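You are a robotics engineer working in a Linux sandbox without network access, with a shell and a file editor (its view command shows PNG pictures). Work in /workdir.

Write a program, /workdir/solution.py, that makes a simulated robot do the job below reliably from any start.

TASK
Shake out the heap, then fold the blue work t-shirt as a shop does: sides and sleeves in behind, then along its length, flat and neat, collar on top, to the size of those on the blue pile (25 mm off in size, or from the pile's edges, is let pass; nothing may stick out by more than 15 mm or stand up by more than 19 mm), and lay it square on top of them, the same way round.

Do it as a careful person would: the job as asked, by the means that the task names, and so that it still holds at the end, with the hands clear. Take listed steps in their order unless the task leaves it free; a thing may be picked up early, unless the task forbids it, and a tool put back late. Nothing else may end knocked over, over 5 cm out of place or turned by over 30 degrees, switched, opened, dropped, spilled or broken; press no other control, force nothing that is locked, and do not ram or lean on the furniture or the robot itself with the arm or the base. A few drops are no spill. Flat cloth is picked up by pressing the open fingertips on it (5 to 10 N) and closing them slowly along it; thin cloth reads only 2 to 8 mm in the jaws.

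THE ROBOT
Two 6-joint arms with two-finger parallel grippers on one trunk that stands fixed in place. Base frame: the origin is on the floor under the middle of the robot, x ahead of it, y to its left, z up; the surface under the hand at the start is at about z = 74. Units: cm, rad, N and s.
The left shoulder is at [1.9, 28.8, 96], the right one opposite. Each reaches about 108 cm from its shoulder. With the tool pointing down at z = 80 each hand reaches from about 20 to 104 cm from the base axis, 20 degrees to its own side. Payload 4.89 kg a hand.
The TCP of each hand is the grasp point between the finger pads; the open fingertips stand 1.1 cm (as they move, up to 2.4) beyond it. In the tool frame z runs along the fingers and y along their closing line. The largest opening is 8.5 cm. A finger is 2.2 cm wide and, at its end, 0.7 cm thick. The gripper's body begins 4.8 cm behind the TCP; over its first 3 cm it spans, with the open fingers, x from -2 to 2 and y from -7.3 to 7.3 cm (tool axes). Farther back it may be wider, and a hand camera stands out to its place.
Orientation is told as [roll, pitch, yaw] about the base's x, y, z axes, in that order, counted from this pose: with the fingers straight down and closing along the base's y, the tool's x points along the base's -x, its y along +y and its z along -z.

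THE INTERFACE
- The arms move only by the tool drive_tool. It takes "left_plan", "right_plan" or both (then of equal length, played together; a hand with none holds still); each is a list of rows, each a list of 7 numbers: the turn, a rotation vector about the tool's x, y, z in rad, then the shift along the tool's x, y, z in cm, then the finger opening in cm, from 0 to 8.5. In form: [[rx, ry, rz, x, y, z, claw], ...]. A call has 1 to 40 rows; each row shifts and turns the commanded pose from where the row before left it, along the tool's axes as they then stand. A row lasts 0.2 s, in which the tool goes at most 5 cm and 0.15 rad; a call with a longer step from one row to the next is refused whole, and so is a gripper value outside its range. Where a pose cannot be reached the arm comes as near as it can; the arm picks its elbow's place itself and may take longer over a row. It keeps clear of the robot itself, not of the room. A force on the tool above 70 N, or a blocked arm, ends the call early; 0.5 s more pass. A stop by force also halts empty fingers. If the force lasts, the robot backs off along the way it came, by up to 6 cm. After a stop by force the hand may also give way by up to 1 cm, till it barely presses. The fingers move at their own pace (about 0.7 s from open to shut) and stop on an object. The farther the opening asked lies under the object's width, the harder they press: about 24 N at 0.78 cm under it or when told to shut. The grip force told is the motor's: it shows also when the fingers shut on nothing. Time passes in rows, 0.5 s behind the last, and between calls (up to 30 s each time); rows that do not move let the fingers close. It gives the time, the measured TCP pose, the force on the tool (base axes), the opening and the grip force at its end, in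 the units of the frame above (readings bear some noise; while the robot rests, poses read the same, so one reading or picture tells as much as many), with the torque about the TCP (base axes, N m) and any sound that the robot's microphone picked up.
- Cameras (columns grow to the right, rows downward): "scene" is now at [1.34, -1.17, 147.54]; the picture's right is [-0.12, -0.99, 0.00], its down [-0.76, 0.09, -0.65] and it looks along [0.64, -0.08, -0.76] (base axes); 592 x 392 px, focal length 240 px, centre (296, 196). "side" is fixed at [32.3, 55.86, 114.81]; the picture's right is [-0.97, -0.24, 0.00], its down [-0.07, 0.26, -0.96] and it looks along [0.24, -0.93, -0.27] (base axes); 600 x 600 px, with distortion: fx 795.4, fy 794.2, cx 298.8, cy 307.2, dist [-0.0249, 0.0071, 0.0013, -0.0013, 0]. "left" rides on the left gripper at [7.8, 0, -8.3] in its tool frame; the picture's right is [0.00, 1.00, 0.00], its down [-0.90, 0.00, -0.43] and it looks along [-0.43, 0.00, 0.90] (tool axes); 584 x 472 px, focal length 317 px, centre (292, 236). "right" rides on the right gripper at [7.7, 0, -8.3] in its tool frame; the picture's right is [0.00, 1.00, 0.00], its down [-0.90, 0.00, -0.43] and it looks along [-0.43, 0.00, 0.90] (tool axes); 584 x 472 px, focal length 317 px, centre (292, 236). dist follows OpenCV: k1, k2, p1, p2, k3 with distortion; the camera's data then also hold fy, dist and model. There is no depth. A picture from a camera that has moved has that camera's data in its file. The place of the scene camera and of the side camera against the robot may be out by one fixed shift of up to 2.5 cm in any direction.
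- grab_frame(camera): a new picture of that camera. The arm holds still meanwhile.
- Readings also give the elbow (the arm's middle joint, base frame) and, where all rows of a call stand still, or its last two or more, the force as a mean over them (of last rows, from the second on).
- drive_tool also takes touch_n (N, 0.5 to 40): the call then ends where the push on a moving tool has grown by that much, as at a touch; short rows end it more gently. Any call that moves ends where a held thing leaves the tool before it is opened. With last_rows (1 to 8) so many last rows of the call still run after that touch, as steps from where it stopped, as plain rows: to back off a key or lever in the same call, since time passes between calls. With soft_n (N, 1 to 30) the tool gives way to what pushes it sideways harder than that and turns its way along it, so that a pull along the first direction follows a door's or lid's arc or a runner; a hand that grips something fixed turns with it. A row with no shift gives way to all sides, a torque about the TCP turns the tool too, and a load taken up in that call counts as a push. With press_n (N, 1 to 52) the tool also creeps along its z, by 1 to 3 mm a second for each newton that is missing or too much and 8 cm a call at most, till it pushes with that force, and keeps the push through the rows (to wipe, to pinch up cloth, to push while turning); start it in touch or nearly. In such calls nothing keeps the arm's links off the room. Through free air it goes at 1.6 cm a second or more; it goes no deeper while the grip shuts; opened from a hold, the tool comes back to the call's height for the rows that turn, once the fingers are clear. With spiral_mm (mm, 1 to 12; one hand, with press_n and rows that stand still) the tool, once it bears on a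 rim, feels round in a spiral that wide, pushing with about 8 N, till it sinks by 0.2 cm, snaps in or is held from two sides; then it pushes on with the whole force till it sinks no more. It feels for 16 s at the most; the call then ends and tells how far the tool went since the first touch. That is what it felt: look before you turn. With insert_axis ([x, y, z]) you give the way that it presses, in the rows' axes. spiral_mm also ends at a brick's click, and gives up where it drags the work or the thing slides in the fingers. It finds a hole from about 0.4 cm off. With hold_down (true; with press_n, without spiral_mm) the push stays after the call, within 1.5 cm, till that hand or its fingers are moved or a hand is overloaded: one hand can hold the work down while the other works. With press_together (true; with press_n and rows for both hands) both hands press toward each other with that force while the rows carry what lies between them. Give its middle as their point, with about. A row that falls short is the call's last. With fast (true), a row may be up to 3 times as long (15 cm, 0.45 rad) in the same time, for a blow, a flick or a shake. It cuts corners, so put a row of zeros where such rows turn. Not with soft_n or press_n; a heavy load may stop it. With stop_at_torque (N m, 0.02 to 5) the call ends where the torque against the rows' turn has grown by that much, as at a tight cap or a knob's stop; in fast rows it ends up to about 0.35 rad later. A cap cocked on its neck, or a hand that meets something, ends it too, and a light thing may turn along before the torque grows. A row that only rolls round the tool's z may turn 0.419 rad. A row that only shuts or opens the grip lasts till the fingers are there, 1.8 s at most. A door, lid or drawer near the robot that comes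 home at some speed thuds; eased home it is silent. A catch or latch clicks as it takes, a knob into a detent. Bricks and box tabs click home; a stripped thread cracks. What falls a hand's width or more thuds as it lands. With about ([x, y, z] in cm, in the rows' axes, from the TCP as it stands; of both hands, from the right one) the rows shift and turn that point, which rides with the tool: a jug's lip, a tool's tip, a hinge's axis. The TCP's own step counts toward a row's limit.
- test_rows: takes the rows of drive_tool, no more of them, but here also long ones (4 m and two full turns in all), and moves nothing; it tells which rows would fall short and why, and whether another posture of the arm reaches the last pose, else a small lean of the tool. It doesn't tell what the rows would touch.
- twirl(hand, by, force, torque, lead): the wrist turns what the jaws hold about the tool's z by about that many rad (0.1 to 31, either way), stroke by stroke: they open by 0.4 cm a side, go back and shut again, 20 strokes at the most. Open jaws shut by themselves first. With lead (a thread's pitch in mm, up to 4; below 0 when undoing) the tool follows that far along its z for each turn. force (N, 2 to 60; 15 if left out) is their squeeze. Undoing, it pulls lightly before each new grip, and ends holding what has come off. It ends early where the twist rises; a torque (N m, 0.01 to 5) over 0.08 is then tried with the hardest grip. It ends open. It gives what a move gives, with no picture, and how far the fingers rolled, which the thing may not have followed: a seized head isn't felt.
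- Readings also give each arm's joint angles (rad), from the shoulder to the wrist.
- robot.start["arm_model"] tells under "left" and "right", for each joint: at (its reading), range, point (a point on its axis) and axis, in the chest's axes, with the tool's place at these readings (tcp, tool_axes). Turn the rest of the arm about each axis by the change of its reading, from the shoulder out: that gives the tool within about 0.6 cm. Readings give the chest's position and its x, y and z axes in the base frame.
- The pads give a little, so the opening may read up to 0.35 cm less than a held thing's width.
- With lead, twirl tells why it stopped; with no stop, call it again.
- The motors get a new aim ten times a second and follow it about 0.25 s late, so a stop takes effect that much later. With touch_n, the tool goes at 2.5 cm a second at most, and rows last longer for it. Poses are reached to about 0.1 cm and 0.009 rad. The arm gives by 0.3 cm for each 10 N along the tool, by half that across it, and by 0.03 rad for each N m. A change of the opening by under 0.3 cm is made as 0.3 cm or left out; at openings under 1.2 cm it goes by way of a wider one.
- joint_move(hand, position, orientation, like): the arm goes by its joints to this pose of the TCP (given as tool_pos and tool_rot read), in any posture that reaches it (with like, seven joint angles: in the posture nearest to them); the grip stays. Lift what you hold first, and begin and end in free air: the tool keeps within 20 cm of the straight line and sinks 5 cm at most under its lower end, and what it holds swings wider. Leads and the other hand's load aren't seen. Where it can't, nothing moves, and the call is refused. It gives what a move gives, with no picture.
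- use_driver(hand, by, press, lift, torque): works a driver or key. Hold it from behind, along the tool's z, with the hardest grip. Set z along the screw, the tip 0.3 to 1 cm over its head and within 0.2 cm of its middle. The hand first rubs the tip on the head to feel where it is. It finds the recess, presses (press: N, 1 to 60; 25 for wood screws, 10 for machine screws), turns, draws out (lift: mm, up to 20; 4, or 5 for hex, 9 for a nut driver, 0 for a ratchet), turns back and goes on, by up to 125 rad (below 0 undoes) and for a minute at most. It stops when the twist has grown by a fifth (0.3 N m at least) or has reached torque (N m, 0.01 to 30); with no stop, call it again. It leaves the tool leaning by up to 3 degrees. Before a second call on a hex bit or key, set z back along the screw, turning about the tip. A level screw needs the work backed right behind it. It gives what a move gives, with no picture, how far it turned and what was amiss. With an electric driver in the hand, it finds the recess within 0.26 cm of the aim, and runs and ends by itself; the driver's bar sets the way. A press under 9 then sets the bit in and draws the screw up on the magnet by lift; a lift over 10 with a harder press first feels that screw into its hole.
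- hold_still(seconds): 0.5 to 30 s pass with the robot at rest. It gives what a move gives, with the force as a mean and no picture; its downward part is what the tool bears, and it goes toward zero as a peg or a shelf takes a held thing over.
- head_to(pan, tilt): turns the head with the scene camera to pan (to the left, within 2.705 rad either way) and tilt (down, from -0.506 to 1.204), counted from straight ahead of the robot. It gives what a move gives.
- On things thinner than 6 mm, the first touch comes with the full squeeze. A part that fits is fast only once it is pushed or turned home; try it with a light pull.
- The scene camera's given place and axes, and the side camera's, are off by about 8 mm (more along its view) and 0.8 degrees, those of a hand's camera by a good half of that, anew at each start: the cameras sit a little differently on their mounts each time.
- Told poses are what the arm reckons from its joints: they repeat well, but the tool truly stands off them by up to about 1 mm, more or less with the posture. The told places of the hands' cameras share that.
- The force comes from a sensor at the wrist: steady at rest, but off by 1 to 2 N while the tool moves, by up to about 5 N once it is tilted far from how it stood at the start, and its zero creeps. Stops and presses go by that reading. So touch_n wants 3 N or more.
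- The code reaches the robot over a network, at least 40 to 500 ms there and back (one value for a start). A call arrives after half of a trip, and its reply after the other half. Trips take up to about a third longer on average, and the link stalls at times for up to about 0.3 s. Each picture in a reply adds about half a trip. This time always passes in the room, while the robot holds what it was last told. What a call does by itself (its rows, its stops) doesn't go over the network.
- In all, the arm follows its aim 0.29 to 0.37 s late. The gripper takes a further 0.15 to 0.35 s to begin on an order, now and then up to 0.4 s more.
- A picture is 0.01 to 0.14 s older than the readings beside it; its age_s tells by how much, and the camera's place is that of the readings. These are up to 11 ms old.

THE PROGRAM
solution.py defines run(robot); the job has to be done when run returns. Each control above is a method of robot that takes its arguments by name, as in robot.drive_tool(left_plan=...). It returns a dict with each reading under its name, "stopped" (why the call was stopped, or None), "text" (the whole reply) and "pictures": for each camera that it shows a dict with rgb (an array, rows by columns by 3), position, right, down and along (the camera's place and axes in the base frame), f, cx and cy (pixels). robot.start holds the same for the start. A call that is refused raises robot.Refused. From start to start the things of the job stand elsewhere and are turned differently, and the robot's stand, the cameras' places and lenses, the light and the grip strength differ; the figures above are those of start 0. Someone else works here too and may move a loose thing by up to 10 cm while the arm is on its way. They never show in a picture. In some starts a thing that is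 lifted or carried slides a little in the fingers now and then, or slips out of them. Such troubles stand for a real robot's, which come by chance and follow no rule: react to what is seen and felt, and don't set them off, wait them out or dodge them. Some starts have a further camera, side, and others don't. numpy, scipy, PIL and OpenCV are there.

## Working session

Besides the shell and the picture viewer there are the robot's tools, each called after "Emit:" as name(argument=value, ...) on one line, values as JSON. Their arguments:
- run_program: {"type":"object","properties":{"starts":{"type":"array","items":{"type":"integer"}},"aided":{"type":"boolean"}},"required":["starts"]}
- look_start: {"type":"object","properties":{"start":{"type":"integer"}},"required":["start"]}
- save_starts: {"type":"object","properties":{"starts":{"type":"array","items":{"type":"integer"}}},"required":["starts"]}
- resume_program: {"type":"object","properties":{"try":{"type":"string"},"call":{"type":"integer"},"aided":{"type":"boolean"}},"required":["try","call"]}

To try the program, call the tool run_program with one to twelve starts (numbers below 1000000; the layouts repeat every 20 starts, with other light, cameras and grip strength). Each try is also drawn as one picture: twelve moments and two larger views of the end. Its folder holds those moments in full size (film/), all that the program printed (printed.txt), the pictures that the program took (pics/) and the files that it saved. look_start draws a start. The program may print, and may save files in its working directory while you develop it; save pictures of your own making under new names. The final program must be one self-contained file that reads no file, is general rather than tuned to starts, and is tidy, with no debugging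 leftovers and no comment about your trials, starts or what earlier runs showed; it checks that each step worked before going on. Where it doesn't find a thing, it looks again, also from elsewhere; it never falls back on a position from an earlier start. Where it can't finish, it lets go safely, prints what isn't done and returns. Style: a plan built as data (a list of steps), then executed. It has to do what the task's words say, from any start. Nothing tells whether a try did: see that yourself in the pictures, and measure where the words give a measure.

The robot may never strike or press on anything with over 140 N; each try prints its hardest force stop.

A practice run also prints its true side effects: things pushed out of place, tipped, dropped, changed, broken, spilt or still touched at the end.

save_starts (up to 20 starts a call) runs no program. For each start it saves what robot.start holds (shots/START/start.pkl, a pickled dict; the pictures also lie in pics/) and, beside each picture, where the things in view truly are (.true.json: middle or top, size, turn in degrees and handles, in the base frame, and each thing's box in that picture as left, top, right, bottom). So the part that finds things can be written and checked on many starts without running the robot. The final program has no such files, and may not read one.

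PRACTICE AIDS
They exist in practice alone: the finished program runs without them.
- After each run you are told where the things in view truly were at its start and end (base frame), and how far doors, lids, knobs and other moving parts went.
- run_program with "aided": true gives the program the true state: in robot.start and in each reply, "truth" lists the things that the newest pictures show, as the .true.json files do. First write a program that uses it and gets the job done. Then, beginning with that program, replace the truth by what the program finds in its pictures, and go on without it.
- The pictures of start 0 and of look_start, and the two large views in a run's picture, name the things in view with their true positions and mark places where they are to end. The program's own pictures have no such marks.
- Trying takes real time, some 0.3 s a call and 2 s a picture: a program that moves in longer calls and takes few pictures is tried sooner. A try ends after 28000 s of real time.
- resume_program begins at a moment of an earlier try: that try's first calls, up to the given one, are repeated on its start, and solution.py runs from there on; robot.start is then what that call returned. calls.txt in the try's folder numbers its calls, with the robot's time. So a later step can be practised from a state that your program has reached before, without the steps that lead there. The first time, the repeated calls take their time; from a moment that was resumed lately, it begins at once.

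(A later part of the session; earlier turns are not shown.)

Emit:
run_program(starts=[103,119,123,139,104,109,110,116,107,101,115,102], aided=true)

```text
start 103: the program ran to its end; ended at 379 s after 159 calls; force stops 0; side effects: ws shirt is still touched; picture: runs/024_start103/film.png
truly, at the start (base frame, cm): blue work t-shirt middle [59.6, -7.5, 78.1], its own corners (two of the hem, then the upper outer ends) [[69.1, -6.2, 74.9], [58.8, -9.7, 74.1], [68.2, 3.2, 74.8], [67.2, -14.0, 74.1]], the middle of its top edge [49.0, -4.0, 74.4], 12% lying open; folded work t-shirt middle [59.7, 42.6, 76.9], turned -108.0 degrees; folded work t-shirt middle [59.7, 42.7, 74.9], turned -111.0 degrees
truly, at the end (base frame, cm): blue work t-shirt middle [55.5, 5.1, 77.5], its own corners (two of the hem, then the upper outer ends) [[50.9, -2.8, 74.1], [43.8, -1.4, 74.1], [57.1, -1.3, 76.0], [53.5, 6.4, 74.3]], the middle of its top edge [60.5, 0.4, 74.5], 16% lying open; folded work t-shirt middle [59.7, 42.6, 76.9], turned -108.0 degrees; folded work t-shirt middle [59.7, 42.7, 74.9], turned -111.0 degrees

start 119: the program ran to its end; ended at 420 s after 180 calls; force stops 0; side effects: ws shirt is still touched; picture: runs/024_start119/film.png
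truly, at the start (base frame, cm): blue work t-shirt middle [58.4, -4.5, 78.1], its own corners (two of the hem, then the upper outer ends) [[48.9, -5.8, 74.9], [59.2, -2.3, 74.1], [49.8, -15.2, 74.8], [50.8, 1.9, 74.1]], the middle of its top edge [69.0, -8.0, 74.4], 12% lying open; folded work t-shirt middle [60.7, 44.8, 76.9], turned -108.0 degrees; folded work t-shirt middle [60.7, 44.9, 74.9], turned -111.0 degrees
truly, at the end (base frame, cm): blue work t-shirt middle [55.4, 7.8, 78.5], its own corners (two of the hem, then the upper outer ends) [[44.0, 7.1, 74.2], [44.3, 2.7, 74.5], [58.4, -7.4, 74.2], [53.1, 13.6, 74.1]], the middle of its top edge [59.7, 4.9, 75.2], 19% lying open; folded work t-shirt middle [60.7, 44.8, 76.9], turned -108.0 degrees; folded work t-shirt middle [60.7, 44.9, 74.9], turned -111.0 degrees

start 123: the program ran to its end; ended at 412 s after 159 calls; force stops 0; side effects: none; picture: runs/024_start123/film.png
truly, at the start (base frame, cm): blue work t-shirt middle [59.6, -7.5, 78.1], its own corners (two of the hem, then the upper outer ends) [[69.1, -6.2, 74.9], [58.8, -9.7, 74.1], [68.2, 3.2, 74.8], [67.2, -13.9, 74.1]], the middle of its top edge [49.0, -4.0, 74.4], 12% lying open; folded work t-shirt middle [59.7, 42.6, 76.9], turned -108.0 degrees; folded work t-shirt middle [59.7, 42.7, 74.9], turned -111.0 degrees
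truly, at the end (base frame, cm): blue work t-shirt middle [58.4, 43.0, 79.2], its own corners (two of the hem, then the upper outer ends) [[69.3, 43.8, 78.6], [65.9, 34.2, 78.8], [57.4, 34.4, 78.8], [65.8, 49.5, 78.8]], the middle of its top edge [77.3, 37.2, 78.1], 32% lying open
The shirt lies folded on the pile.

start 139: the program ran to its end; ended at 386 s after 173 calls; force stops 0; side effects: ws shirt is still touched; picture: runs/024_start139/film.png
truly, at the start (base frame, cm): blue work t-shirt middle [58.4, -4.5, 78.1], its own corners (two of the hem, then the upper outer ends) [[48.9, -5.8, 74.9], [59.2, -2.3, 74.1], [49.8, -15.2, 74.8], [50.8, 1.9, 74.1]], the middle of its top edge [69.0, -8.0, 74.4], 12% lying open; folded work t-shirt middle [60.7, 44.8, 76.9], turned -108.0 degrees; folded work t-shirt middle [60.7, 44.8, 74.9], turned -111.0 degrees
truly, at the end (base frame, cm): blue work t-shirt middle [53.6, 4.4, 77.8], its own corners (two of the hem, then the upper outer ends) [[41.1, 0.9, 74.2], [42.5, -9.6, 74.8], [55.6, -7.1, 75.3], [51.8, 9.3, 74.1]], the middle of its top edge [58.0, 0.7, 76.5], 21% lying open; folded work t-shirt middle [60.7, 44.8, 76.9], turned -108.0 degrees; folded work t-shirt middle [60.7, 44.8, 74.9], turned -111.0 degrees

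start 104: the program ran to its end; ended at 419 s after 189 calls; force stops 0; side effects: none; picture: runs/024_start104/film.png
truly, at the start (base frame, cm): blue work t-shirt middle [59.4, -6.6, 78.6], its own corners (two of the hem, then the upper outer ends) [[69.2, -10.9, 74.2], [66.0, -9.0, 74.1], [69.0, -2.7, 77.0], [69.0, -4.1, 74.4]], the middle of its top edge [53.6, -4.5, 81.9], 12% lying open; folded work t-shirt middle [60.1, 44.4, 76.9], turned -74.0 degrees; folded work t-shirt middle [60.5, 43.9, 74.9], turned -77.0 degrees
truly, at the end (base frame, cm): blue work t-shirt middle [58.8, 44.6, 79.1], its own corners (two of the hem, then the upper outer ends) [[66.9, 52.3, 79.0], [71.1, 41.3, 78.8], [65.8, 49.1, 79.1], [64.2, 46.7, 79.4]], the middle of its top edge [77.0, 50.6, 78.1], 32% lying open
Could not take up the hem: the shirt has slipped from a hand
The shirt lies folded on the pile.

start 109: the program ran to its end; ended at 381 s after 178 calls; force stops 0; side effects: ws shirt is still touched; picture: runs/024_start109/film.png
truly, at the start (base frame, cm): blue work t-shirt middle [58.6, -5.4, 78.6], its own corners (two of the hem, then the upper outer ends) [[48.8, -1.1, 74.2], [52.0, -3.0, 74.1], [49.0, -9.3, 77.0], [49.0, -8.0, 74.4]], the middle of its top edge [64.4, -7.5, 81.9], 12% lying open; folded work t-shirt middle [59.5, 42.0, 76.9], turned -79.0 degrees; folded work t-shirt middle [60.0, 42.0, 74.9], turned -82.0 degrees
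truly, at the end (base frame, cm): blue work t-shirt middle [53.9, 4.7, 77.0], its own corners (two of the hem, then the upper outer ends) [[39.8, -14.5, 74.2], [44.8, -14.7, 74.3], [53.0, -5.8, 74.1], [50.0, 0.9, 74.1]], the middle of its top edge [57.6, 1.6, 75.7], 20% lying open; folded work t-shirt middle [59.5, 42.0, 76.9], turned -79.0 degrees; folded work t-shirt middle [60.0, 42.0, 74.9], turned -82.0 degrees

start 110: the program ran to its end; ended at 283 s after 111 calls; force stops 0; side effects: ws shirt is still touched; picture: runs/024_start110/film.png
truly, at the start (base frame, cm): blue work t-shirt middle [59.4, -6.6, 78.6], its own corners (two of the hem, then the upper outer ends) [[69.2, -10.9, 74.2], [66.0, -9.0, 74.1], [69.0, -2.7, 77.0], [69.0, -4.1, 74.4]], the middle of its top edge [53.6, -4.5, 81.9], 12% lying open
truly, at the end (base frame, cm): blue work t-shirt middle [46.2, -5.8, 120.8], its own corners (two of the hem, then the upper outer ends) [[51.7, 20.0, 93.1], [47.7, -17.5, 79.5], [39.5, -25.8, 119.1], [45.7, 20.4, 148.7]], the middle of its top edge [45.0, -17.9, 146.8], 8% lying open
Could not take up the hem: the shirt has slipped from a hand

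start 116: the program ran to its end; ended at 398 s after 181 calls; force stops 0; side effects: ws shirt is still touched; picture: runs/024_start116/film.png
truly, at the start (base frame, cm): blue work t-shirt middle [58.4, -4.5, 78.1], its own corners (two of the hem, then the upper outer ends) [[48.9, -5.8, 74.9], [59.2, -2.3, 74.1], [49.8, -15.2, 74.8], [50.8, 1.9, 74.1]], the middle of its top edge [69.0, -8.0, 74.4], 12% lying open; folded work t-shirt middle [60.2, 44.1, 76.9], turned -78.0 degrees; folded work t-shirt middle [60.6, 44.0, 74.9], turned -80.0 degrees
truly, at the end (base frame, cm): blue work t-shirt middle [54.5, 4.8, 77.3], its own corners (two of the hem, then the upper outer ends) [[41.4, -10.2, 74.2], [43.3, -12.7, 74.8], [56.1, 1.6, 74.3], [50.7, 3.9, 74.1]], the middle of its top edge [63.8, 3.0, 75.0], 20% lying open; folded work t-shirt middle [60.6, 44.0, 74.9], turned -80.0 degrees; folded work t-shirt middle [60.2, 44.1, 76.9], turned -78.0 degrees

start 107: the program ran to its end; ended at 373 s after 178 calls; force stops 0; side effects: ws shirt is still touched; picture: runs/024_start107/film.png
truly, at the start (base frame, cm): blue work t-shirt middle [58.4, -4.5, 78.1], its own corners (two of the hem, then the upper outer ends) [[48.9, -5.8, 74.9], [59.2, -2.3, 74.1], [49.8, -15.2, 74.8], [50.8, 1.9, 74.1]], the middle of its top edge [69.0, -8.0, 74.4], 12% lying open; folded work t-shirt middle [55.9, 40.7, 76.9], turned -85.0 degrees; folded work t-shirt middle [56.4, 40.4, 74.9], turned -88.0 degrees
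truly, at the end (base frame, cm): blue work t-shirt middle [54.2, 5.3, 77.3], its own corners (two of the hem, then the upper outer ends) [[45.6, -7.2, 74.2], [42.6, -14.3, 74.4], [57.2, -1.6, 74.1], [49.9, 2.3, 74.1]], the middle of its top edge [61.0, -4.4, 76.3], 17% lying open; folded work t-shirt middle [55.9, 40.7, 76.9], turned -85.0 degrees; folded work t-shirt middle [56.4, 40.4, 74.9], turned -88.0 degrees

start 101: the program ran to its end; ended at 443 s after 184 calls; force stops 0; side effects: none; picture: runs/024_start101/film.png
truly, at the start (base frame, cm): blue work t-shirt middle [59.4, -6.6, 78.6], its own corners (two of the hem, then the upper outer ends) [[69.2, -10.9, 74.2], [66.0, -9.0, 74.1], [69.0, -2.7, 77.0], [69.0, -4.1, 74.4]], the middle of its top edge [53.6, -4.5, 81.9], 12% lying open; folded work t-shirt middle [59.3, 45.2, 76.9], turned -81.0 degrees; folded work t-shirt middle [59.8, 45.4, 74.9], turned -84.0 degrees
truly, at the end (base frame, cm): blue work t-shirt middle [57.2, 45.5, 79.1], its own corners (two of the hem, then the upper outer ends) [[67.9, 50.5, 78.7], [68.5, 43.4, 78.6], [65.5, 42.6, 79.7], [60.4, 49.8, 79.3]], the middle of its top edge [76.2, 47.0, 78.1], 32% lying open
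Could not take up the hem: the shirt has slipped from a hand
The shirt lies folded on the pile.

start 115: the program ran to its end; ended at 419 s after 178 calls; force stops 0; side effects: ws shirt is still touched; picture: runs/024_start115/film.png
truly, at the start (base frame, cm): blue work t-shirt middle [59.6, -7.5, 78.1], its own corners (two of the hem, then the upper outer ends) [[69.1, -6.2, 74.9], [58.8, -9.7, 74.1], [68.2, 3.2, 74.8], [67.2, -13.9, 74.1]], the middle of its top edge [49.0, -4.0, 74.4], 12% lying open; folded work t-shirt middle [58.0, 42.0, 76.9], turned -83.0 degrees; folded work t-shirt middle [58.5, 41.9, 74.9], turned -86.0 degrees
truly, at the end (base frame, cm): blue work t-shirt middle [55.1, 4.1, 77.3], its own corners (two of the hem, then the upper outer ends) [[43.4, -4.0, 74.2], [41.7, -8.4, 74.2], [56.0, -3.4, 74.1], [51.7, -3.1, 74.1]], the middle of its top edge [58.2, 0.6, 75.7], 16% lying open; folded work t-shirt middle [58.0, 42.0, 76.9], turned -83.0 degrees; folded work t-shirt middle [58.5, 41.9, 74.9], turned -86.0 degrees

start 102: the program ran to its end; ended at 358 s after 180 calls; force stops 0; side effects: ws shirt is still touched; picture: runs/024_start102/film.png
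truly, at the start (base frame, cm): blue work t-shirt middle [58.4, -4.5, 78.1], its own corners (two of the hem, then the upper outer ends) [[48.9, -5.8, 74.9], [59.2, -2.3, 74.1], [49.8, -15.2, 74.8], [50.8, 1.9, 74.1]], the middle of its top edge [69.0, -8.0, 74.4], 12% lying open; folded work t-shirt middle [59.3, 40.5, 76.9], turned -91.0 degrees; folded work t-shirt middle [59.9, 39.5, 74.9], turned -94.0 degrees
truly, at the end (base frame, cm): blue work t-shirt middle [55.5, 4.8, 77.9], its own corners (two of the hem, then the upper outer ends) [[45.0, -5.0, 74.2], [40.4, -5.3, 74.6], [56.0, 2.8, 74.1], [54.9, 5.5, 74.1]], the middle of its top edge [61.2, 2.8, 74.9], 17% lying open; folded work t-shirt middle [59.3, 40.5, 76.9], turned -91.0 degrees; folded work t-shirt middle [59.9, 39.5, 74.9], turned -94.0 degrees
```

```bash
cd /workdir; cat tmp/sum.sh; bash tmp/sum.sh 024; cat tmp/pat.py; cat tmp/hm.py; cat tmp/top.py; cat tmp/pr2.py
```

```text
for d in runs/$1_start*; do echo "== $d"; grep -E "VARIANT|SETBACK|CHECK|CRASH|CAP|hang |  print" $d/log.txt | cut -c1-140 | tr '\n' ';' | sed 's/  */ /g'; echo; grep -E "edges" $d/log.txt | cut -c1-200;  grep -E "crease" $d/log.txt | cut -c1-26 | tr '\n' ';'; echo; grep -E "collar" $d/log.txt | grep -v "F(7[0-9]\.[0-9],[345][0-9]" | cut -c1-220; sed -n '/STEP fold_length/,$p' $d/log.txt | grep "pic left" | cut -c1-20 | tr '\n' ' '; grep "pile F" $d/log.txt | tail -n 1; done
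== runs/024_start101
VARIANT {'depth': 1.5, 'pat': [(16, 4.5), (16, -4.5)]}; print [16.4,-0.4]; hang 46.75 False 79.6 print True;SETBACK take_hem the shirt has slipped from a hand; hang 43.75 False 74.49 print False; hang 52.5 False 74.85 print False; hang 66.25 True 48.97 print False;CHECK FAILED fold_left the side has not folded in evenly;CHECK FAILED fold_length the folded shirt is not the size of the pile; print [16.0,-0.1];
  edges F(33.7,-4.1,-0.9deg,68.6x0.0) ((22.8,22.3),(27.1,27.9),(31.7,28.6),(29.6,26.2),(24.2,23.8),(24.1,23.7),(24.2,23.8),(23.8,23.7),(23.2,23.6))
  edges F(33.7,-4.1,-0.9deg,68.6x0.0) ((16.5,22.0),(15.8,27.7),(14.4,28.6),(14.0,26.0),(13.9,23.3),(13.8,23.2),(13.7,23.1),(13.3,23.0),(12.6,22.6))
  crease 1 [13.5,12.8] (15;  crease 1 [14.1,13.7] (16;  crease -1 [14.1,13.6] (1;
  collar (F(34.6,-3.7,-2.4deg,68.8x28.9),0.22) ((15.7,14.8),(14.9,14.6),(14.1,14.6),(13.9,14.4),(14.2,14.6),(14.2,14.3),(14.2,14.1),(14.2,13.8),(14.2,13.6),(13.9,13.1),(13.0,12.1))
  collar (F(100.8,-7.0,179.1deg,36.8x30.7),0.3) ((14.9,15.2),(15.5,15.1),(15.5,15.5),(15.4,15.1),(15.0,15.3))
#151 pic left [78.2, #167 pic left [81.7, #178 pic left [81.7,   pile F(77.5,47.4,185.5deg,35.8x27.8) 77.86
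== runs/024_start102
VARIANT {'depth': 1.5, 'pat': [(16, 4.5), (16, -4.5)]}; print [16.5,-0.4]; hang 44.75 False 74.86 print False; hang 50.25 False 71.2 print False; hang 66.0 True 48.76 print False; print [16.5,-0.7];
  edges F(36.1,-14.1,6.3deg,67.8x0.0) ((23.2,20.4),(28.5,26.3),(30.1,26.0),(29.7,24.2),(24.5,22.5),(24.4,22.8),(24.2,22.8),(23.6,23.0),(23.0,23.0))
  edges F(36.1,-14.1,6.3deg,67.8x0.0) ((13.2,20.2),(13.7,26.1),(14.0,25.9),(14.3,24.1),(14.4,22.3),(14.6,22.5),(14.5,22.6),(13.8,22.9),(12.9,22.9))
  crease 1 [13.9,14.3] (13;  crease 1 [13.8,13.9] (13;  crease 1 [14.2,14.3] (13;  crease -1 [15.2,15.2] (1;  crease -1 [13.2,12.3] (1;
  collar (F(36.3,-14.5,7.3deg,68.3x27.8),0.44) ((13.3,13.0),(13.9,13.7),(13.9,13.6),(14.0,13.8),(14.0,14.0),(13.9,14.0),(13.9,13.9),(13.8,13.8),(13.5,13.3),(12.9,12.5),(11.7,11.0))
  collar (F(102.3,-4.8,188.3deg,35.7x29.0),0.47) ((14.1,13.4),(14.1,13.9),(14.4,14.6),(14.5,14.8),(14.6,14.3))
#125 pic left [78.7, #141 pic left [82.0, #152 pic left [82.0,   pile F(77.4,39.9,178.0deg,35.8x27.5) 77.84
== runs/024_start103
VARIANT {'depth': 1.0, 'pat': [(16, 4.5), (16, -4.5)]}; print [16.5,-0.3]; hang 39.0 False 57.28 print False; hang 72.0 True 44.71 print False;CHECK FAILED fold_length the folded shirt is not the size of the pile; print [13.7,-1.2];CHECK FAILED lay_on_pile the shirt's print does not lie over the pile's;
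  edges F(33.9,-7.8,4.8deg,67.9x0.0) ((22.5,21.1),(26.9,25.8),(34.5,27.2),(30.8,27.0),(23.8,23.1),(23.6,23.3),(23.7,23.2),(23.6,23.4),(23.6,23.6))
  edges F(33.9,-7.8,4.8deg,67.9x0.0) ((14.6,20.6),(14.7,23.4),(14.8,27.0),(14.8,26.6),(14.8,22.6),(14.8,22.8),(14.7,22.4),(14.5,22.2),(14.0,22.2))
  crease 1 [14.7,14.1] (14;  crease 1 [14.8,14.8] (14;  crease -1 [14.6,13.0] (1;  crease -1 [13.0,12.5] (1;
  collar (F(34.2,-7.7,5.3deg,68.7x28.8),0.16) ((14.5,15.1),(14.4,14.8),(14.4,14.3),(14.3,14.1),(14.5,14.1),(14.2,14.2),(14.2,14.3),(14.1,14.1),(13.8,13.8),(13.5,13.4),(12.6,12.5))
  collar (F(100.7,-0.3,185.8deg,38.0x30.6),0.47) ((15.1,14.8),(15.3,15.1),(15.2,15.3),(15.3,15.2),(15.1,15.4),(14.4,15.4))
#111 pic left [79.1, #127 pic left [82.7,   pile F(76.9,37.0,162.0deg,35.8x27.5) 77.85
== runs/024_start104
VARIANT {'depth': 1.0, 'pat': [(18.5, 4.5), (18.5, -4.5), (16, 0)]}; print [16.5,-0.2]; hang 47.75 False 76.26 print True;SETBACK take_hem the shirt has slipped from a hand; hang 51.5 False 56.43 print False; hang 67.25 True 44.8 print True; hang 64.75 True 45.33 print False; print [14.7,-1.0];
  edges F(35.1,-9.9,7.2deg,67.8x0.0) ((21.8,22.0),(27.6,26.5),(30.7,31.5),(26.7,29.1),(23.2,23.6),(23.2,23.7),(23.3,23.7),(23.7,23.4),(23.1,22.6))
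  edges F(35.1,-9.9,7.2deg,67.8x0.0) ((14.5,22.0),(14.6,26.3),(14.6,31.5),(14.6,29.0),(14.7,23.5),(14.8,23.6),(14.8,23.5),(13.8,23.2),(12.5,22.5))
  crease 1 [14.5,14.9] (14;  crease 1 [14.1,14.7] (14;  crease 1 [14.6,14.8] (14;  crease -1 [14.2,13.4] (1;  crease -1 [12.9,12.4] (1;
  collar (F(35.3,-9.4,7.2deg,67.6x28.7),0.3) ((14.1,15.3),(14.3,14.6),(14.2,14.1),(14.2,13.7),(14.2,13.6),(14.3,13.2),(14.3,13.4),(14.4,13.8),(14.1,13.9),(13.1,14.2),(11.5,14.4))
  collar (F(100.9,-0.5,187.2deg,36.5x29.9),0.41) ((14.6,14.0),(15.2,14.9),(15.0,15.0),(14.7,14.9),(14.7,15.2))
#156 pic left [78.4, #172 pic left [81.7, #183 pic left [81.7,   pile F(77.6,49.0,194.5deg,35.8x27.5) 77.79
== runs/024_start107
VARIANT {'depth': 1.0, 'pat': [(16, 4.5), (16, -4.5)]}; print [16.6,-0.3]; hang 46.25 False 73.79 print False; hang 67.25 False 43.93 print False; hang 68.75 True 45.15 print False; print [15.9,0.6];
  edges F(34.5,-12.4,8.9deg,67.7x0.0) ((21.9,22.9),(27.4,28.5),(26.7,27.1),(23.9,25.5),(22.3,23.8),(22.3,23.7),(22.5,23.6),(22.8,23.5),(23.0,22.2))
  edges F(34.5,-12.4,8.9deg,67.7x0.0) ((14.5,21.9),(14.8,28.1),(14.9,26.8),(14.9,25.1),(15.1,23.3),(15.1,23.1),(14.7,23.0),(13.7,22.8),(13.4,21.3))
  crease 1 [14.5,14.3] (14;  crease 1 [14.9,14.6] (14;  crease -1 [14.8,14.3] (1;  crease -1 [13.1,11.8] (1;
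  collar (F(34.5,-11.4,8.4deg,67.9x28.3),0.35) ((13.7,14.0),(14.0,14.2),(14.0,14.3),(14.1,14.4),(14.2,14.3),(14.4,14.1),(14.4,14.0),(14.0,13.8),(13.4,13.6),(12.7,13.4),(12.4,12.5))
  collar (F(99.9,-2.0,185.4deg,36.2x29.6),0.33) ((14.0,14.3),(14.7,14.7),(14.9,14.8),(14.8,14.9),(14.7,14.9))
#123 pic left [79.1, #139 pic left [82.3, #150 pic left [82.3,   pile F(73.8,42.0,185.0deg,35.9x27.5) 77.68
== runs/024_start109
VARIANT {'depth': 1.0, 'pat': [(16, 4.5), (16, -4.5)]}; print [16.5,-0.4]; hang 53.0 False 69.0 print False; hang 67.75 True 48.81 print True; hang 66.25 True 47.2 print False;CHECK FAILED fold_left the side has not folded in evenly; print [15.8,-0.5];
  edges F(36.3,-14.9,7.2deg,68.6x0.0) ((22.6,21.2),(28.4,27.3),(31.7,26.9),(26.7,24.2),(23.8,23.5),(23.9,23.7),(23.9,23.8),(23.6,23.7),(23.1,23.3))
  edges F(36.3,-14.9,7.2deg,68.6x0.0) ((13.6,21.2),(13.5,27.3),(13.3,26.7),(13.1,23.9),(12.8,23.4),(12.4,23.8),(12.0,23.8),(11.0,23.6),(9.7,23.1))
  crease 1 [13.9,16.4] (13;  crease 1 [13.0,11.7] (13;  crease 1 [13.2,11.9] (13;  crease -1 [13.7,13.6] (1;
  collar (F(37.0,-14.9,5.7deg,68.7x27.0),0.22) ((13.3,13.1),(13.4,13.4),(13.6,13.4),(13.6,13.5),(13.6,13.7),(13.5,13.5),(13.5,13.3),(13.4,13.1),(13.0,12.8),(12.2,12.2),(11.1,11.4))
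  collar (F(104.4,-8.5,185.7deg,36.9x28.0),0.33) ((13.2,13.4),(13.9,13.7),(14.0,13.8),(13.9,14.0),(13.9,14.3))
#123 pic left [78.1, #139 pic left [82.0, #150 pic left [82.0,   pile F(77.3,45.2,191.0deg,35.9x27.5) 77.77
== runs/024_start110
VARIANT {'depth': 1.0, 'pat': [(16, 4.5), (16, -4.5)]}; print [16.4,-0.4]; hang 45.75 False 75.36 print False; hang 49.75 False 72.24 print False;SETBACK take_hem the shirt has slipped from a hand; hang 43.75 False 79.0 print False; hang 68.75 False 43.48 print False;CAP;

  pile F(77.2,46.0,194.0deg,35.7x27.4) 77.85
== runs/024_start115
VARIANT {'depth': 1.0, 'pat': [(18.5, 4.5), (18.5, -4.5), (16, 0)]}; print [16.5,-0.4]; hang 39.0 False 67.61 print False; hang 49.0 False 70.45 print False; hang 65.5 True 48.54 print False; print [15.9,-0.1];
  edges F(35.7,-11.1,4.9deg,67.7x0.0) ((22.0,21.9),(28.2,28.1),(29.2,27.6),(25.8,25.2),(23.7,23.4),(23.8,23.6),(23.9,23.5),(23.5,23.5),(22.9,23.1))
  edges F(35.7,-11.1,4.9deg,67.7x0.0) ((13.7,21.9),(13.7,28.3),(13.9,27.3),(14.1,25.0),(14.4,23.2),(14.6,23.2),(14.6,23.1),(13.9,23.0),(13.0,22.6))
  crease 1 [13.6,14.0] (13;  crease 1 [14.0,14.5] (13;  crease -1 [13.6,13.9] (1;  crease -1 [13.5,13.3] (1;
  collar (F(36.1,-11.4,4.9deg,68.0x28.1),0.28) ((13.3,13.9),(13.5,13.7),(13.8,13.9),(13.9,14.0),(14.1,14.2),(14.2,14.0),(14.4,14.0),(14.3,14.0),(13.8,13.7),(13.3,13.3),(12.0,13.0))
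  collar (F(101.7,-4.8,183.9deg,35.6x29.7),0.58) ((14.1,13.0),(14.4,13.7),(14.7,14.6),(14.8,15.0),(14.9,14.9))
#123 pic left [78.1, #139 pic left [82.0, #150 pic left [82.0,   pile F(76.1,43.8,186.5deg,35.8x27.5) 77.75
== runs/024_start116
VARIANT {'depth': 1.5, 'pat': [(16, 4.5), (16, -4.5)]}; print [16.5,-0.3]; hang 47.75 False 75.55 print False; hang 51.25 False 71.35 print False; hang 70.5 True 48.17 print False; print [16.0,0.3];
  edges F(34.6,-8.5,5.8deg,68.1x0.0) ((21.1,23.9),(26.9,29.4),(30.4,28.0),(28.5,25.8),(23.3,24.3),(23.3,24.4),(23.3,24.4),(23.3,24.0),(23.4,22.9))
  edges F(34.6,-8.5,5.8deg,68.1x0.0) ((13.9,23.1),(14.2,29.1),(14.2,27.7),(14.2,25.5),(14.4,24.1),(14.5,24.1),(14.3,24.0),(13.5,23.7),(13.1,22.8))
  crease 1 [13.8,14.7] (13;  crease 1 [13.8,14.0] (13;  crease 1 [14.3,14.3] (14;  crease -1 [14.3,13.5] (1;  crease -1 [13.0,12.7] (1;
  collar (F(35.0,-7.9,5.8deg,68.5x27.7),0.28) ((13.0,13.8),(13.5,13.9),(13.7,13.5),(13.6,13.6),(13.8,13.9),(14.0,14.1),(14.0,14.1),(14.1,13.8),(13.6,13.5),(12.9,12.8),(12.1,12.3))
  collar (F(100.9,-0.5,185.3deg,36.7x28.3),0.37) ((13.5,13.2),(13.7,13.7),(13.8,13.8),(14.2,14.1),(14.3,14.4))
#126 pic left [78.3, #142 pic left [81.8, #153 pic left [81.8,   pile F(77.9,47.8,192.0deg,35.7x27.4) 77.92
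== runs/024_start119
VARIANT {'depth': 1.0, 'pat': [(16, 4.5), (16, -4.5)]}; print [16.4,-0.3]; hang 46.0 False 76.19 print False; hang 67.75 False 44.14 print False; hang 70.0 True 44.77 print False; print [15.2,0.8];
  edges F(33.4,-5.2,0.6deg,68.6x0.0) ((22.6,21.7),(28.8,29.0),(29.5,27.5),(26.6,25.4),(23.6,23.7),(23.5,23.8),(23.6,23.6),(23.6,23.4),(23.2,23.5))
  edges F(33.4,-5.2,0.6deg,68.6x0.0) ((14.6,21.4),(14.3,28.7),(14.5,27.3),(14.1,25.1),(14.6,23.4),(14.5,23.5),(14.4,23.4),(14.3,23.2),(13.8,23.3))
  crease 1 [14.2,14.4] (14;  crease 1 [13.9,13.7] (14;  crease 1 [14.3,14.4] (14;  crease -1 [14.5,13.4] (1;  crease -1 [13.3,13.1] (1;
  collar (F(33.7,-4.6,0.1deg,68.5x27.9),0.29) ((14.1,13.5),(13.8,14.0),(13.8,14.0),(13.8,14.0),(13.8,14.0),(14.0,14.0),(14.0,14.0),(13.7,13.8),(13.7,13.5),(13.5,13.0),(13.0,12.5))
  collar (F(98.8,-4.6,176.1deg,36.6x29.7),0.54) ((14.8,14.0),(14.5,15.1),(14.7,15.1),(14.8,15.0),(15.0,14.8))
#125 pic left [78.0, #141 pic left [82.0, #152 pic left [82.0,   pile F(77.6,38.9,161.0deg,35.7x27.4) 77.87
== runs/024_start123
VARIANT {'depth': 1.5, 'pat': [(16, 4.5), (16, -4.5)]}; print [16.5,-0.3]; hang 42.25 False 73.56 print False; hang 59.0 False 60.13 print False; hang 66.25 True 44.88 print False; print [14.8,-1.1];
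  edges F(34.3,-9.2,6.8deg,67.5x0.0) ((20.4,23.4),(26.5,27.6),(28.9,25.8),(26.4,24.4),(23.2,23.0),(23.2,23.2),(23.5,23.2),(23.3,23.2),(23.1,23.0))
  edges F(34.3,-9.2,6.8deg,67.5x0.0) ((14.1,22.9),(14.0,27.4),(14.1,25.6),(14.2,24.2),(14.5,22.8),(14.6,23.1),(14.4,23.1),(13.5,23.0),(12.8,22.8))
  crease 1 [13.7,13.1] (13;  crease 1 [14.2,14.3] (14;  crease -1 [13.5,14.1] (1;  crease -1 [13.4,13.0] (1;
  collar (F(34.8,-8.9,6.3deg,67.9x28.9),0.33) ((13.8,13.6),(13.9,14.0),(14.1,13.9),(14.1,14.1),(14.4,14.5),(14.6,14.6),(14.7,14.7),(14.5,14.6),(14.1,14.4),(13.4,13.9),(12.3,13.1))
  collar (F(101.5,-0.9,186.8deg,38.1x30.0),0.46) ((13.9,13.3),(14.4,14.2),(14.7,14.4),(14.8,14.6),(15.1,15.3),(15.5,15.2))
#126 pic left [78.7, #142 pic left [82.7, #153 pic left [82.8,   pile F(76.8,36.7,161.0deg,35.9x27.6) 77.68
== runs/024_start139
VARIANT {'depth': 1.5, 'pat': [(16, 4.5), (16, -4.5)]}; print [16.5,-0.4]; hang 43.75 False 76.91 print False; hang 66.5 False 43.29 print False; hang 68.25 True 46.46 print False;CHECK FAILED lay_on_pile the shirt juts out from the pile;
  edges F(34.8,-2.7,-2.1deg,68.6x0.0) ((21.7,21.0),(28.1,29.4),(28.6,28.7),(24.9,26.4),(22.5,24.1),(22.8,24.3),(23.1,24.0),(23.1,23.9),(22.8,23.2))
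  edges F(34.8,-2.7,-2.1deg,68.6x0.0) ((13.4,20.8),(13.6,29.1),(13.4,28.7),(13.2,26.1),(13.4,24.1),(13.2,24.0),(13.3,23.8),(12.1,23.7),(11.1,23.0))
  crease 1 [13.1,15.0] (12;  crease 1 [12.9,12.5] (12;  crease 1 [13.4,13.1] (13;  crease -1 [14.8,13.5] (1;  crease -1 [13.6,13.4] (1;
  collar (F(35.0,-2.6,-3.1deg,68.7x27.4),0.5) ((13.4,13.4),(13.7,13.3),(13.6,13.7),(13.6,13.7),(13.7,13.8),(13.8,13.8),(13.9,13.7),(14.1,13.6),(13.7,13.3),(13.1,12.7),(12.4,12.1))
  collar (F(100.9,-5.2,176.4deg,36.5x29.7),0.57) ((14.5,12.1),(14.6,14.7),(15.0,14.9),(14.8,14.8),(14.9,14.7))
#125 pic left [78.4, #141 pic left [82.1,   pile F(77.6,38.9,162.0deg,35.8x27.5) 77.77
import sys,glob,os,re; sys.path.insert(0,'/workdir/tmp'); sys.path.insert(0,'/workdir/dev')
from c3 import *
o_=[]
for r in sys.argv[1:]:
    R=f'/workdir/runs/{r}/'; L=open(R+'log.txt').read(); o,a,l,w,z,n=pickle.load(open(R+'final.pkl','rb')); P=Frame(o,a,l,w); ims=[]
    for n in map(int,re.findall(r'STEREO (\d+)',L)):
        p=pic(r,n); p.pop('last_row'); k=8; A,C=np.meshgrid(np.arange(-4,41,1/k),np.arange(-19,19,1/k),indexing='ij')
        v,ok=resample([p],np.dstack([P.origin+np.dstack([A,C])@P.axes,A*0+z+2])); b=blue(v); g=v.mean(2); m=np.median(g[b])
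        im=np.where(b[...,None],np.clip(128+(g-m)/m*128*2,0,255)[...,None]*[1,.95,.85],v[...,::-1]).clip(0,255).astype('u1').copy()
        if not ims: b0=ndimage.binary_fill_holes(b)
        else: im[b0&~ndimage.binary_erosion(b0)]=(0,0,255)
        cv2.putText(im,r[4:]+re.findall(r"'pat': \d",L)[0],(4,14),0,.5,(0,0,255),1); ims.append(im)
    o_.append(ims)
mont([x[0] for x in o_]+[x[1] for x in o_],len(o_),'/workdir/tmp/a.png')
import sys,glob,os,re; sys.path.insert(0,'/workdir/tmp'); sys.path.insert(0,'/workdir/dev')
from c3 import *
def hmap(ps,P,z0,k=5,zs=np.arange(0.6,5.6,0.1)):
    A,C=np.meshgrid(np.arange(-3,40,1/k),np.arange(-18,18,1/k),indexing='ij'); XY=P.origin+np.dstack([A,C])@P.axes; cost=[]
    G=lambda x,s:cv2.GaussianBlur(x,(0,0),s*k)
    for dz in zs:
        g=[]
        for p in ps:
            v,ok=resample([p],np.dstack([XY,A*0+z0+dz])); x=np.log(v.sum(2)+30); x=x-G(x,0.5); x=x/np.sqrt(G(x*x,0.7)+1e-5); g.append(x)
        cost.append(G(g[0]*g[1]+g[1]*g[2]+g[0]*g[2],0.8)/3)
    cost=np.array(cost); v,ok=resample([ps[1]],np.dstack([XY,A*0+z0+2.3]))
    return zs[cost.argmax(0)],cost.max(0),v,A,C
def one(r):
    R=f'/workdir/runs/{r}/'; L=open(R+'log.txt').read(); o,a,l,w,z,n=pickle.load(open(R+'final.pkl','rb')); P=Frame(o,a,l,w); out=[]
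    for n in map(int,re.findall(r'STEREO (\d+)',L)):
        ps=[pic(r,m) for m in (n-4,n-2,n)]
        for p in ps: p.pop('last_row')
        h,q,v,A,C=hmap(ps,P,z); m=ndimage.binary_erosion(ndimage.binary_fill_holes(blue(v)),iterations=5)&(q>.35); h=ndimage.median_filter(h,5)
        t=[x for x in pickle.load(open(R+f'p{n:03d}.pkl','rb'))['truth'] if x['name'].startswith('blue')][0]['top_z']
        print(r,n,'median %.2f p99.5 %.2f true top %.2f'%(np.median(h[m]),np.percentile(h[m],99.5),t-z),'cover %.2f'%m.mean())
        im=cv2.applyColorMap(np.clip((h-1)/4*255,0,255).astype('u1'),cv2.COLORMAP_JET); im[~m]=0; im=(im*.7+v.mean(2)[...,None]*.5).clip(0,255).astype('u1'); im=np.ascontiguousarray(im)
        im=cv2.resize(im,None,fx=1.7,fy=1.7); cv2.putText(im,r[4:]+' %.1f'%(t-z),(4,14),0,.5,(255,255,255),1); out.append(im)
    return (out+[out[0]*0])[:2]
if __name__=='__main__':
    o=[one(r) for r in sys.argv[1:]]; mont([x[0] for x in o]+[x[1] for x in o],len(o),'/workdir/tmp/a.png')
import sys,glob,os,re; sys.path.insert(0,'/workdir/tmp'); sys.path.insert(0,'/workdir/dev')
from c3 import *
def rect(r,ns,F,z,k=10,box=None):
    ps=[pic(r,n) for n in ns]; A,C=np.meshgrid(np.arange(-5,43,1/k),np.arange(-21,21,1/k),indexing='ij')
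    v,ok=resample(ps,np.dstack([F.origin+np.dstack([A,C])@F.axes,A*0+z])); b=blue(v); g=v.mean(2); m=np.median(g[b])
    im=np.where(b[...,None],np.clip(128+(g-m)/m*128*2,0,255)[...,None]*[1,.95,.85],v[...,::-1]).clip(0,255).astype('u1').copy()
    for e,c in ((0,(0,200,0)),(2.5,(0,0,220)),(-2.5,(0,0,220))):
        l=F.length; cv2.rectangle(im,(int((21-14.3-e)*k),int((5+l/2-18.6-e)*k)),(int((21+14.3+e)*k),int((5+l/2+18.6+e)*k)),c,1)
    cv2.putText(im,r[4:],(4,14),0,.5,(0,0,255),1); return im
def both(r):
    R=f'/workdir/runs/{r}/'; L=open(R+'log.txt').read(); job=Job(None); job.pile_z=77.8
    P=re.findall(r'  pile F\((\S+?),(\S+?),(\S+?)deg,(\S+?)x(\S+?)\)',L)[-1]; P=list(map(float,P)); job.pile=Frame(np.array(P[:2]),np.radians(P[2]),*P[3:]); out=[np.zeros((480,420,3),'u1')]*2
    for f in sorted(glob.glob(R+'v*_fold_length.pkl'))[-1:]:
        n=int(f.split('/')[-1][1:4]); _,c=shirt_in(job,[pic(r,n-2),pic(r,n)],75.5); F,m=collar_frame(c,np.pi); out[0]=rect(r,(n-2,n),F,75.5)
        print(r,np.round([F.length,F.width],1),'ends',np.round([far_end(F,c,x) for x in (-11,0,11)],1))
    if os.path.exists(R+'final.pkl'):
        o,a,l,w,z,n=pickle.load(open(R+'final.pkl','rb')); out[1]=rect(r,(n-2,n),Frame(o,a,l,w),z+1.8)
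    return out
if __name__=='__main__':
    o=[both(r) for r in sys.argv[1:]]; mont([x[0] for x in o]+[x[1] for x in o],len(o),'/workdir/tmp/a.png',sc=min(1,4.6/len(o)))
import sys,glob,os,re; sys.path.insert(0,'/workdir/tmp'); sys.path.insert(0,'/workdir/dev')
from c3 import *
for R in sorted(glob.glob('/workdir/runs/%s_*/final.pkl'%sys.argv[1])):
    r=R.split('/')[-2]; o,a,l,w,z,n=pickle.load(open(R,'rb')); P=Frame(o,a,l,w); T=open(R.replace('final.pkl','log.txt')).read()
    S_=list(map(float,re.findall(r'STEP lay_on_pile F\((\S+?),(\S+?),(\S+?)deg,(\S+?)x(\S+?)\)',T)[-1]))
    def mask(dz):
        v,ok=plan_view([pic(r,n-2),pic(r,n)],z+dz); return v,ok,[m for m in patches(blue(v)&ok&NEAR_BENCH) if (m&P.covers(GRID,-8)).any()][0]
    v,ok,m=mask(1.5); s=print_spot(*(lambda t:(t[0],t[1]&P.covers(GRID,-4)))(mask(3.6))); L=P.local(GRID[m])
    E=np.array([[edge(P,m,al,sd) for al in (6,12,20,31)] for sd in (-1,1)])-14.3
    print(r,'pile %.0f rot %5.1f size %.1f %.1f'%(np.degrees(a)-180,nearest_angle(np.degrees(a)-S_[2],0,360),S_[3],S_[4]),'print',np.round(P.local(s),1),'along',np.round([L[:,0].min(),L[:,0].max()-l],1),'L',np.round(E[0],1),'R',np.round(E[1],1))
```

```bash
cd /workdir; python tmp/pr2.py 024; python tmp/top.py 024_start101 024_start102 024_start103 024_start104 024_start107
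```

```text
024_start101 pile 6 rot   6.4 size 36.8 30.7 print [16.1 -0.1] along [0.  1.2] L [1.8 0.8 1.  0.2] R [0.9 1.1 1.1 0.5]
024_start102 pile -2 rot -10.3 size 35.7 29.0 print [16.5 -0.7] along [0.1 0.1] L [-0.4 -0.1  0.1  0. ] R [ 0.8  0.5  0.3 -0.1]
024_start103 pile -18 rot -23.8 size 38.0 30.6 print [13.8 -1.2] along [-1.2  0.1] L [1.7 1.9 1.9 1.1] R [1.1 0.8 0.7 0.8]
024_start104 pile 14 rot   7.3 size 36.5 29.9 print [14.8 -0.9] along [-1.   0.7] L [1.4 1.5 1.5 0.5] R [0.3 0.6 0.5 0.6]
024_start107 pile 5 rot  -0.4 size 36.2 29.6 print [15.9  0.6] along [-0.3  0.8] L [0.4 0.5 0.5 0.1] R [0.8 1.  1.1 0.8]
024_start109 pile 11 rot   5.3 size 36.9 28.0 print [15.8 -0.4] along [0.4 1.8] L [-0.6 -0.6 -0.1 -0.1] R [ 0.7  0.3 -0.1 -0.6]
024_start115 pile 6 rot   2.6 size 35.6 29.7 print [15.9 -0.1] along [-0.2  0.4] L [0.4 0.6 0.8 1. ] R [0.9 0.5 0.6 0.1]
024_start116 pile 12 rot   6.7 size 36.7 28.3 print [16.1  0.3] along [-0.5  0.7] L [-0.3  0.1 -0.  -0.1] R [ 0.  -0.   0.3 -0.2]
024_start119 pile -19 rot -15.1 size 36.6 29.7 print [15.2  0.8] along [-0.5  0.4] L [-0.7  0.1 -0.2 -0.3] R [2.  1.3 1.5 0.9]
024_start123 pile -19 rot -25.8 size 38.1 30.0 print [14.9 -1.1] along [-1.6  0.6] L [1.2 0.7 1.  0.8] R [0.5 0.4 0.1 0.8]
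024_start139 pile -18 rot -14.4 size 36.5 29.7 print [17.   2.5] along [0.4 2.6] L [-1.1 -1.2 -1.  -0.2] R [3.1 2.3 1.9 0.5]
024_start101 [36.8 30.7] ends [36.  37.1 36.4]
024_start102 [35.7 29. ] ends [34.8 35.9 35.1]
024_start103 [38.  30.6] ends [37.6 38.2 37. ]
024_start104 [36.5 29.8] ends [36.1 36.8 36. ]
024_start107 [36.2 29.6] ends [35.7 36.4 35.4]
```

View /workdir/tmp/a.png

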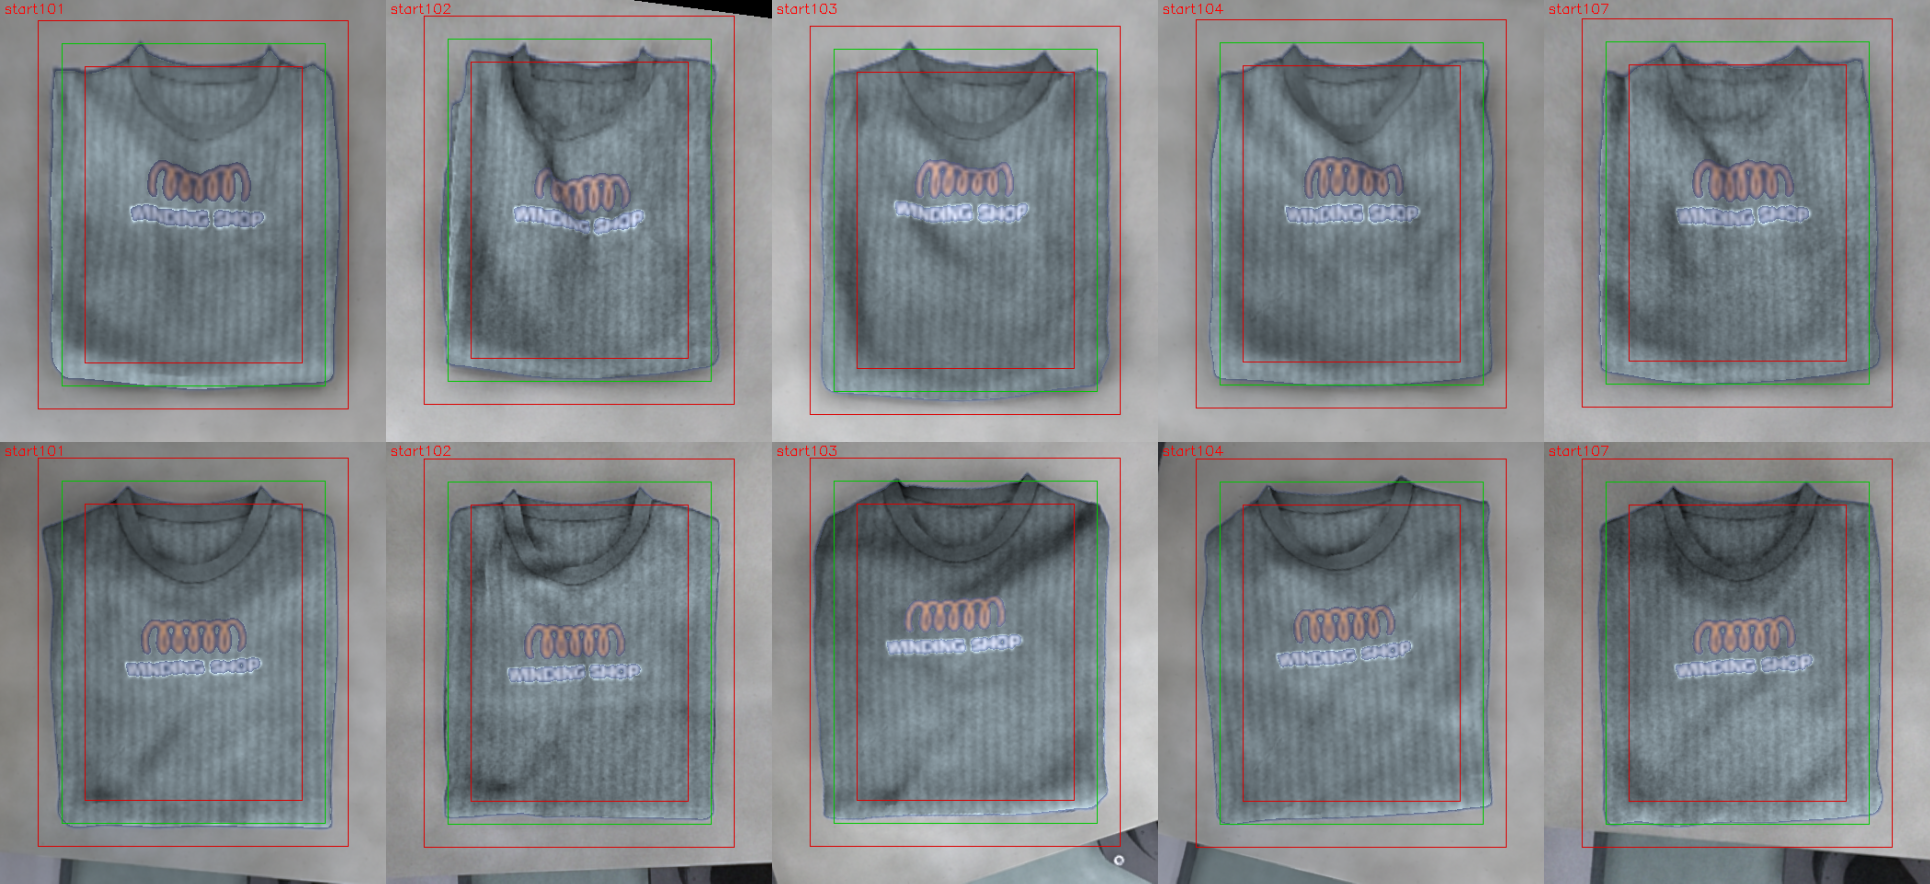

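```bash
cd /workdir; python tmp/top.py 024_start109 024_start115 024_start116 024_start119 024_start139; cp tmp/a.png tmp/b.png; python tmp/hm.py 024_start101 024_start102 024_start104 024_start107 024_start109 024_start115; cp tmp/a.png tmp/c.png; python tmp/hm.py 024_start116 024_start119 024_start123 024_start103 024_start139
```

```text
024_start109 [37. 28.] ends [36.5 37.1 36.3]
024_start115 [35.7 29.7] ends [35.7 35.7 34.9]
024_start116 [36.7 28.3] ends [36.  36.8 35.9]
024_start119 [36.5 29.8] ends [36.5 36.5 35.3]
024_start139 [36.4 29.7] ends [35.9 36.7 35.8]
024_start101 175 median 2.00 p99.5 5.20 true top 3.84 cover 0.50
024_start101 182 median 2.20 p99.5 5.10 true top 3.84 cover 0.50
024_start102 149 median 2.40 p99.5 5.50 true top 4.16 cover 0.42
024_start102 156 median 2.40 p99.5 5.50 true top 4.16 cover 0.42
024_start104 180 median 2.30 p99.5 3.60 true top 3.91 cover 0.49
024_start104 187 median 2.30 p99.5 3.70 true top 3.91 cover 0.49
024_start107 147 median 2.60 p99.5 5.50 true top 4.62 cover 0.42
024_start107 154 median 2.70 p99.5 5.50 true top 4.62 cover 0.44
024_start109 147 median 2.60 p99.5 4.00 true top 4.23 cover 0.41
024_start109 154 median 2.50 p99.5 4.92 true top 4.23 cover 0.40
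024_start115 147 median 2.30 p99.5 5.50 true top 4.25 cover 0.44
024_start115 154 median 2.40 p99.5 5.50 true top 4.25 cover 0.43
024_start116 150 median 2.30 p99.5 3.60 true top 3.88 cover 0.42
024_start116 157 median 2.20 p99.5 3.92 true top 3.88 cover 0.42
024_start119 149 median 2.20 p99.5 5.40 true top 4.13 cover 0.42
024_start119 156 median 2.10 p99.5 4.70 true top 4.13 cover 0.43
024_start123 150 median 2.00 p99.5 4.30 true top 5.02 cover 0.49
024_start123 157 median 2.10 p99.5 4.40 true top 5.12 cover 0.49
024_start103 135 median 2.20 p99.5 3.70 true top 4.85 cover 0.51
024_start139 149 median 2.60 p99.5 4.10 true top 4.33 cover 0.44
```

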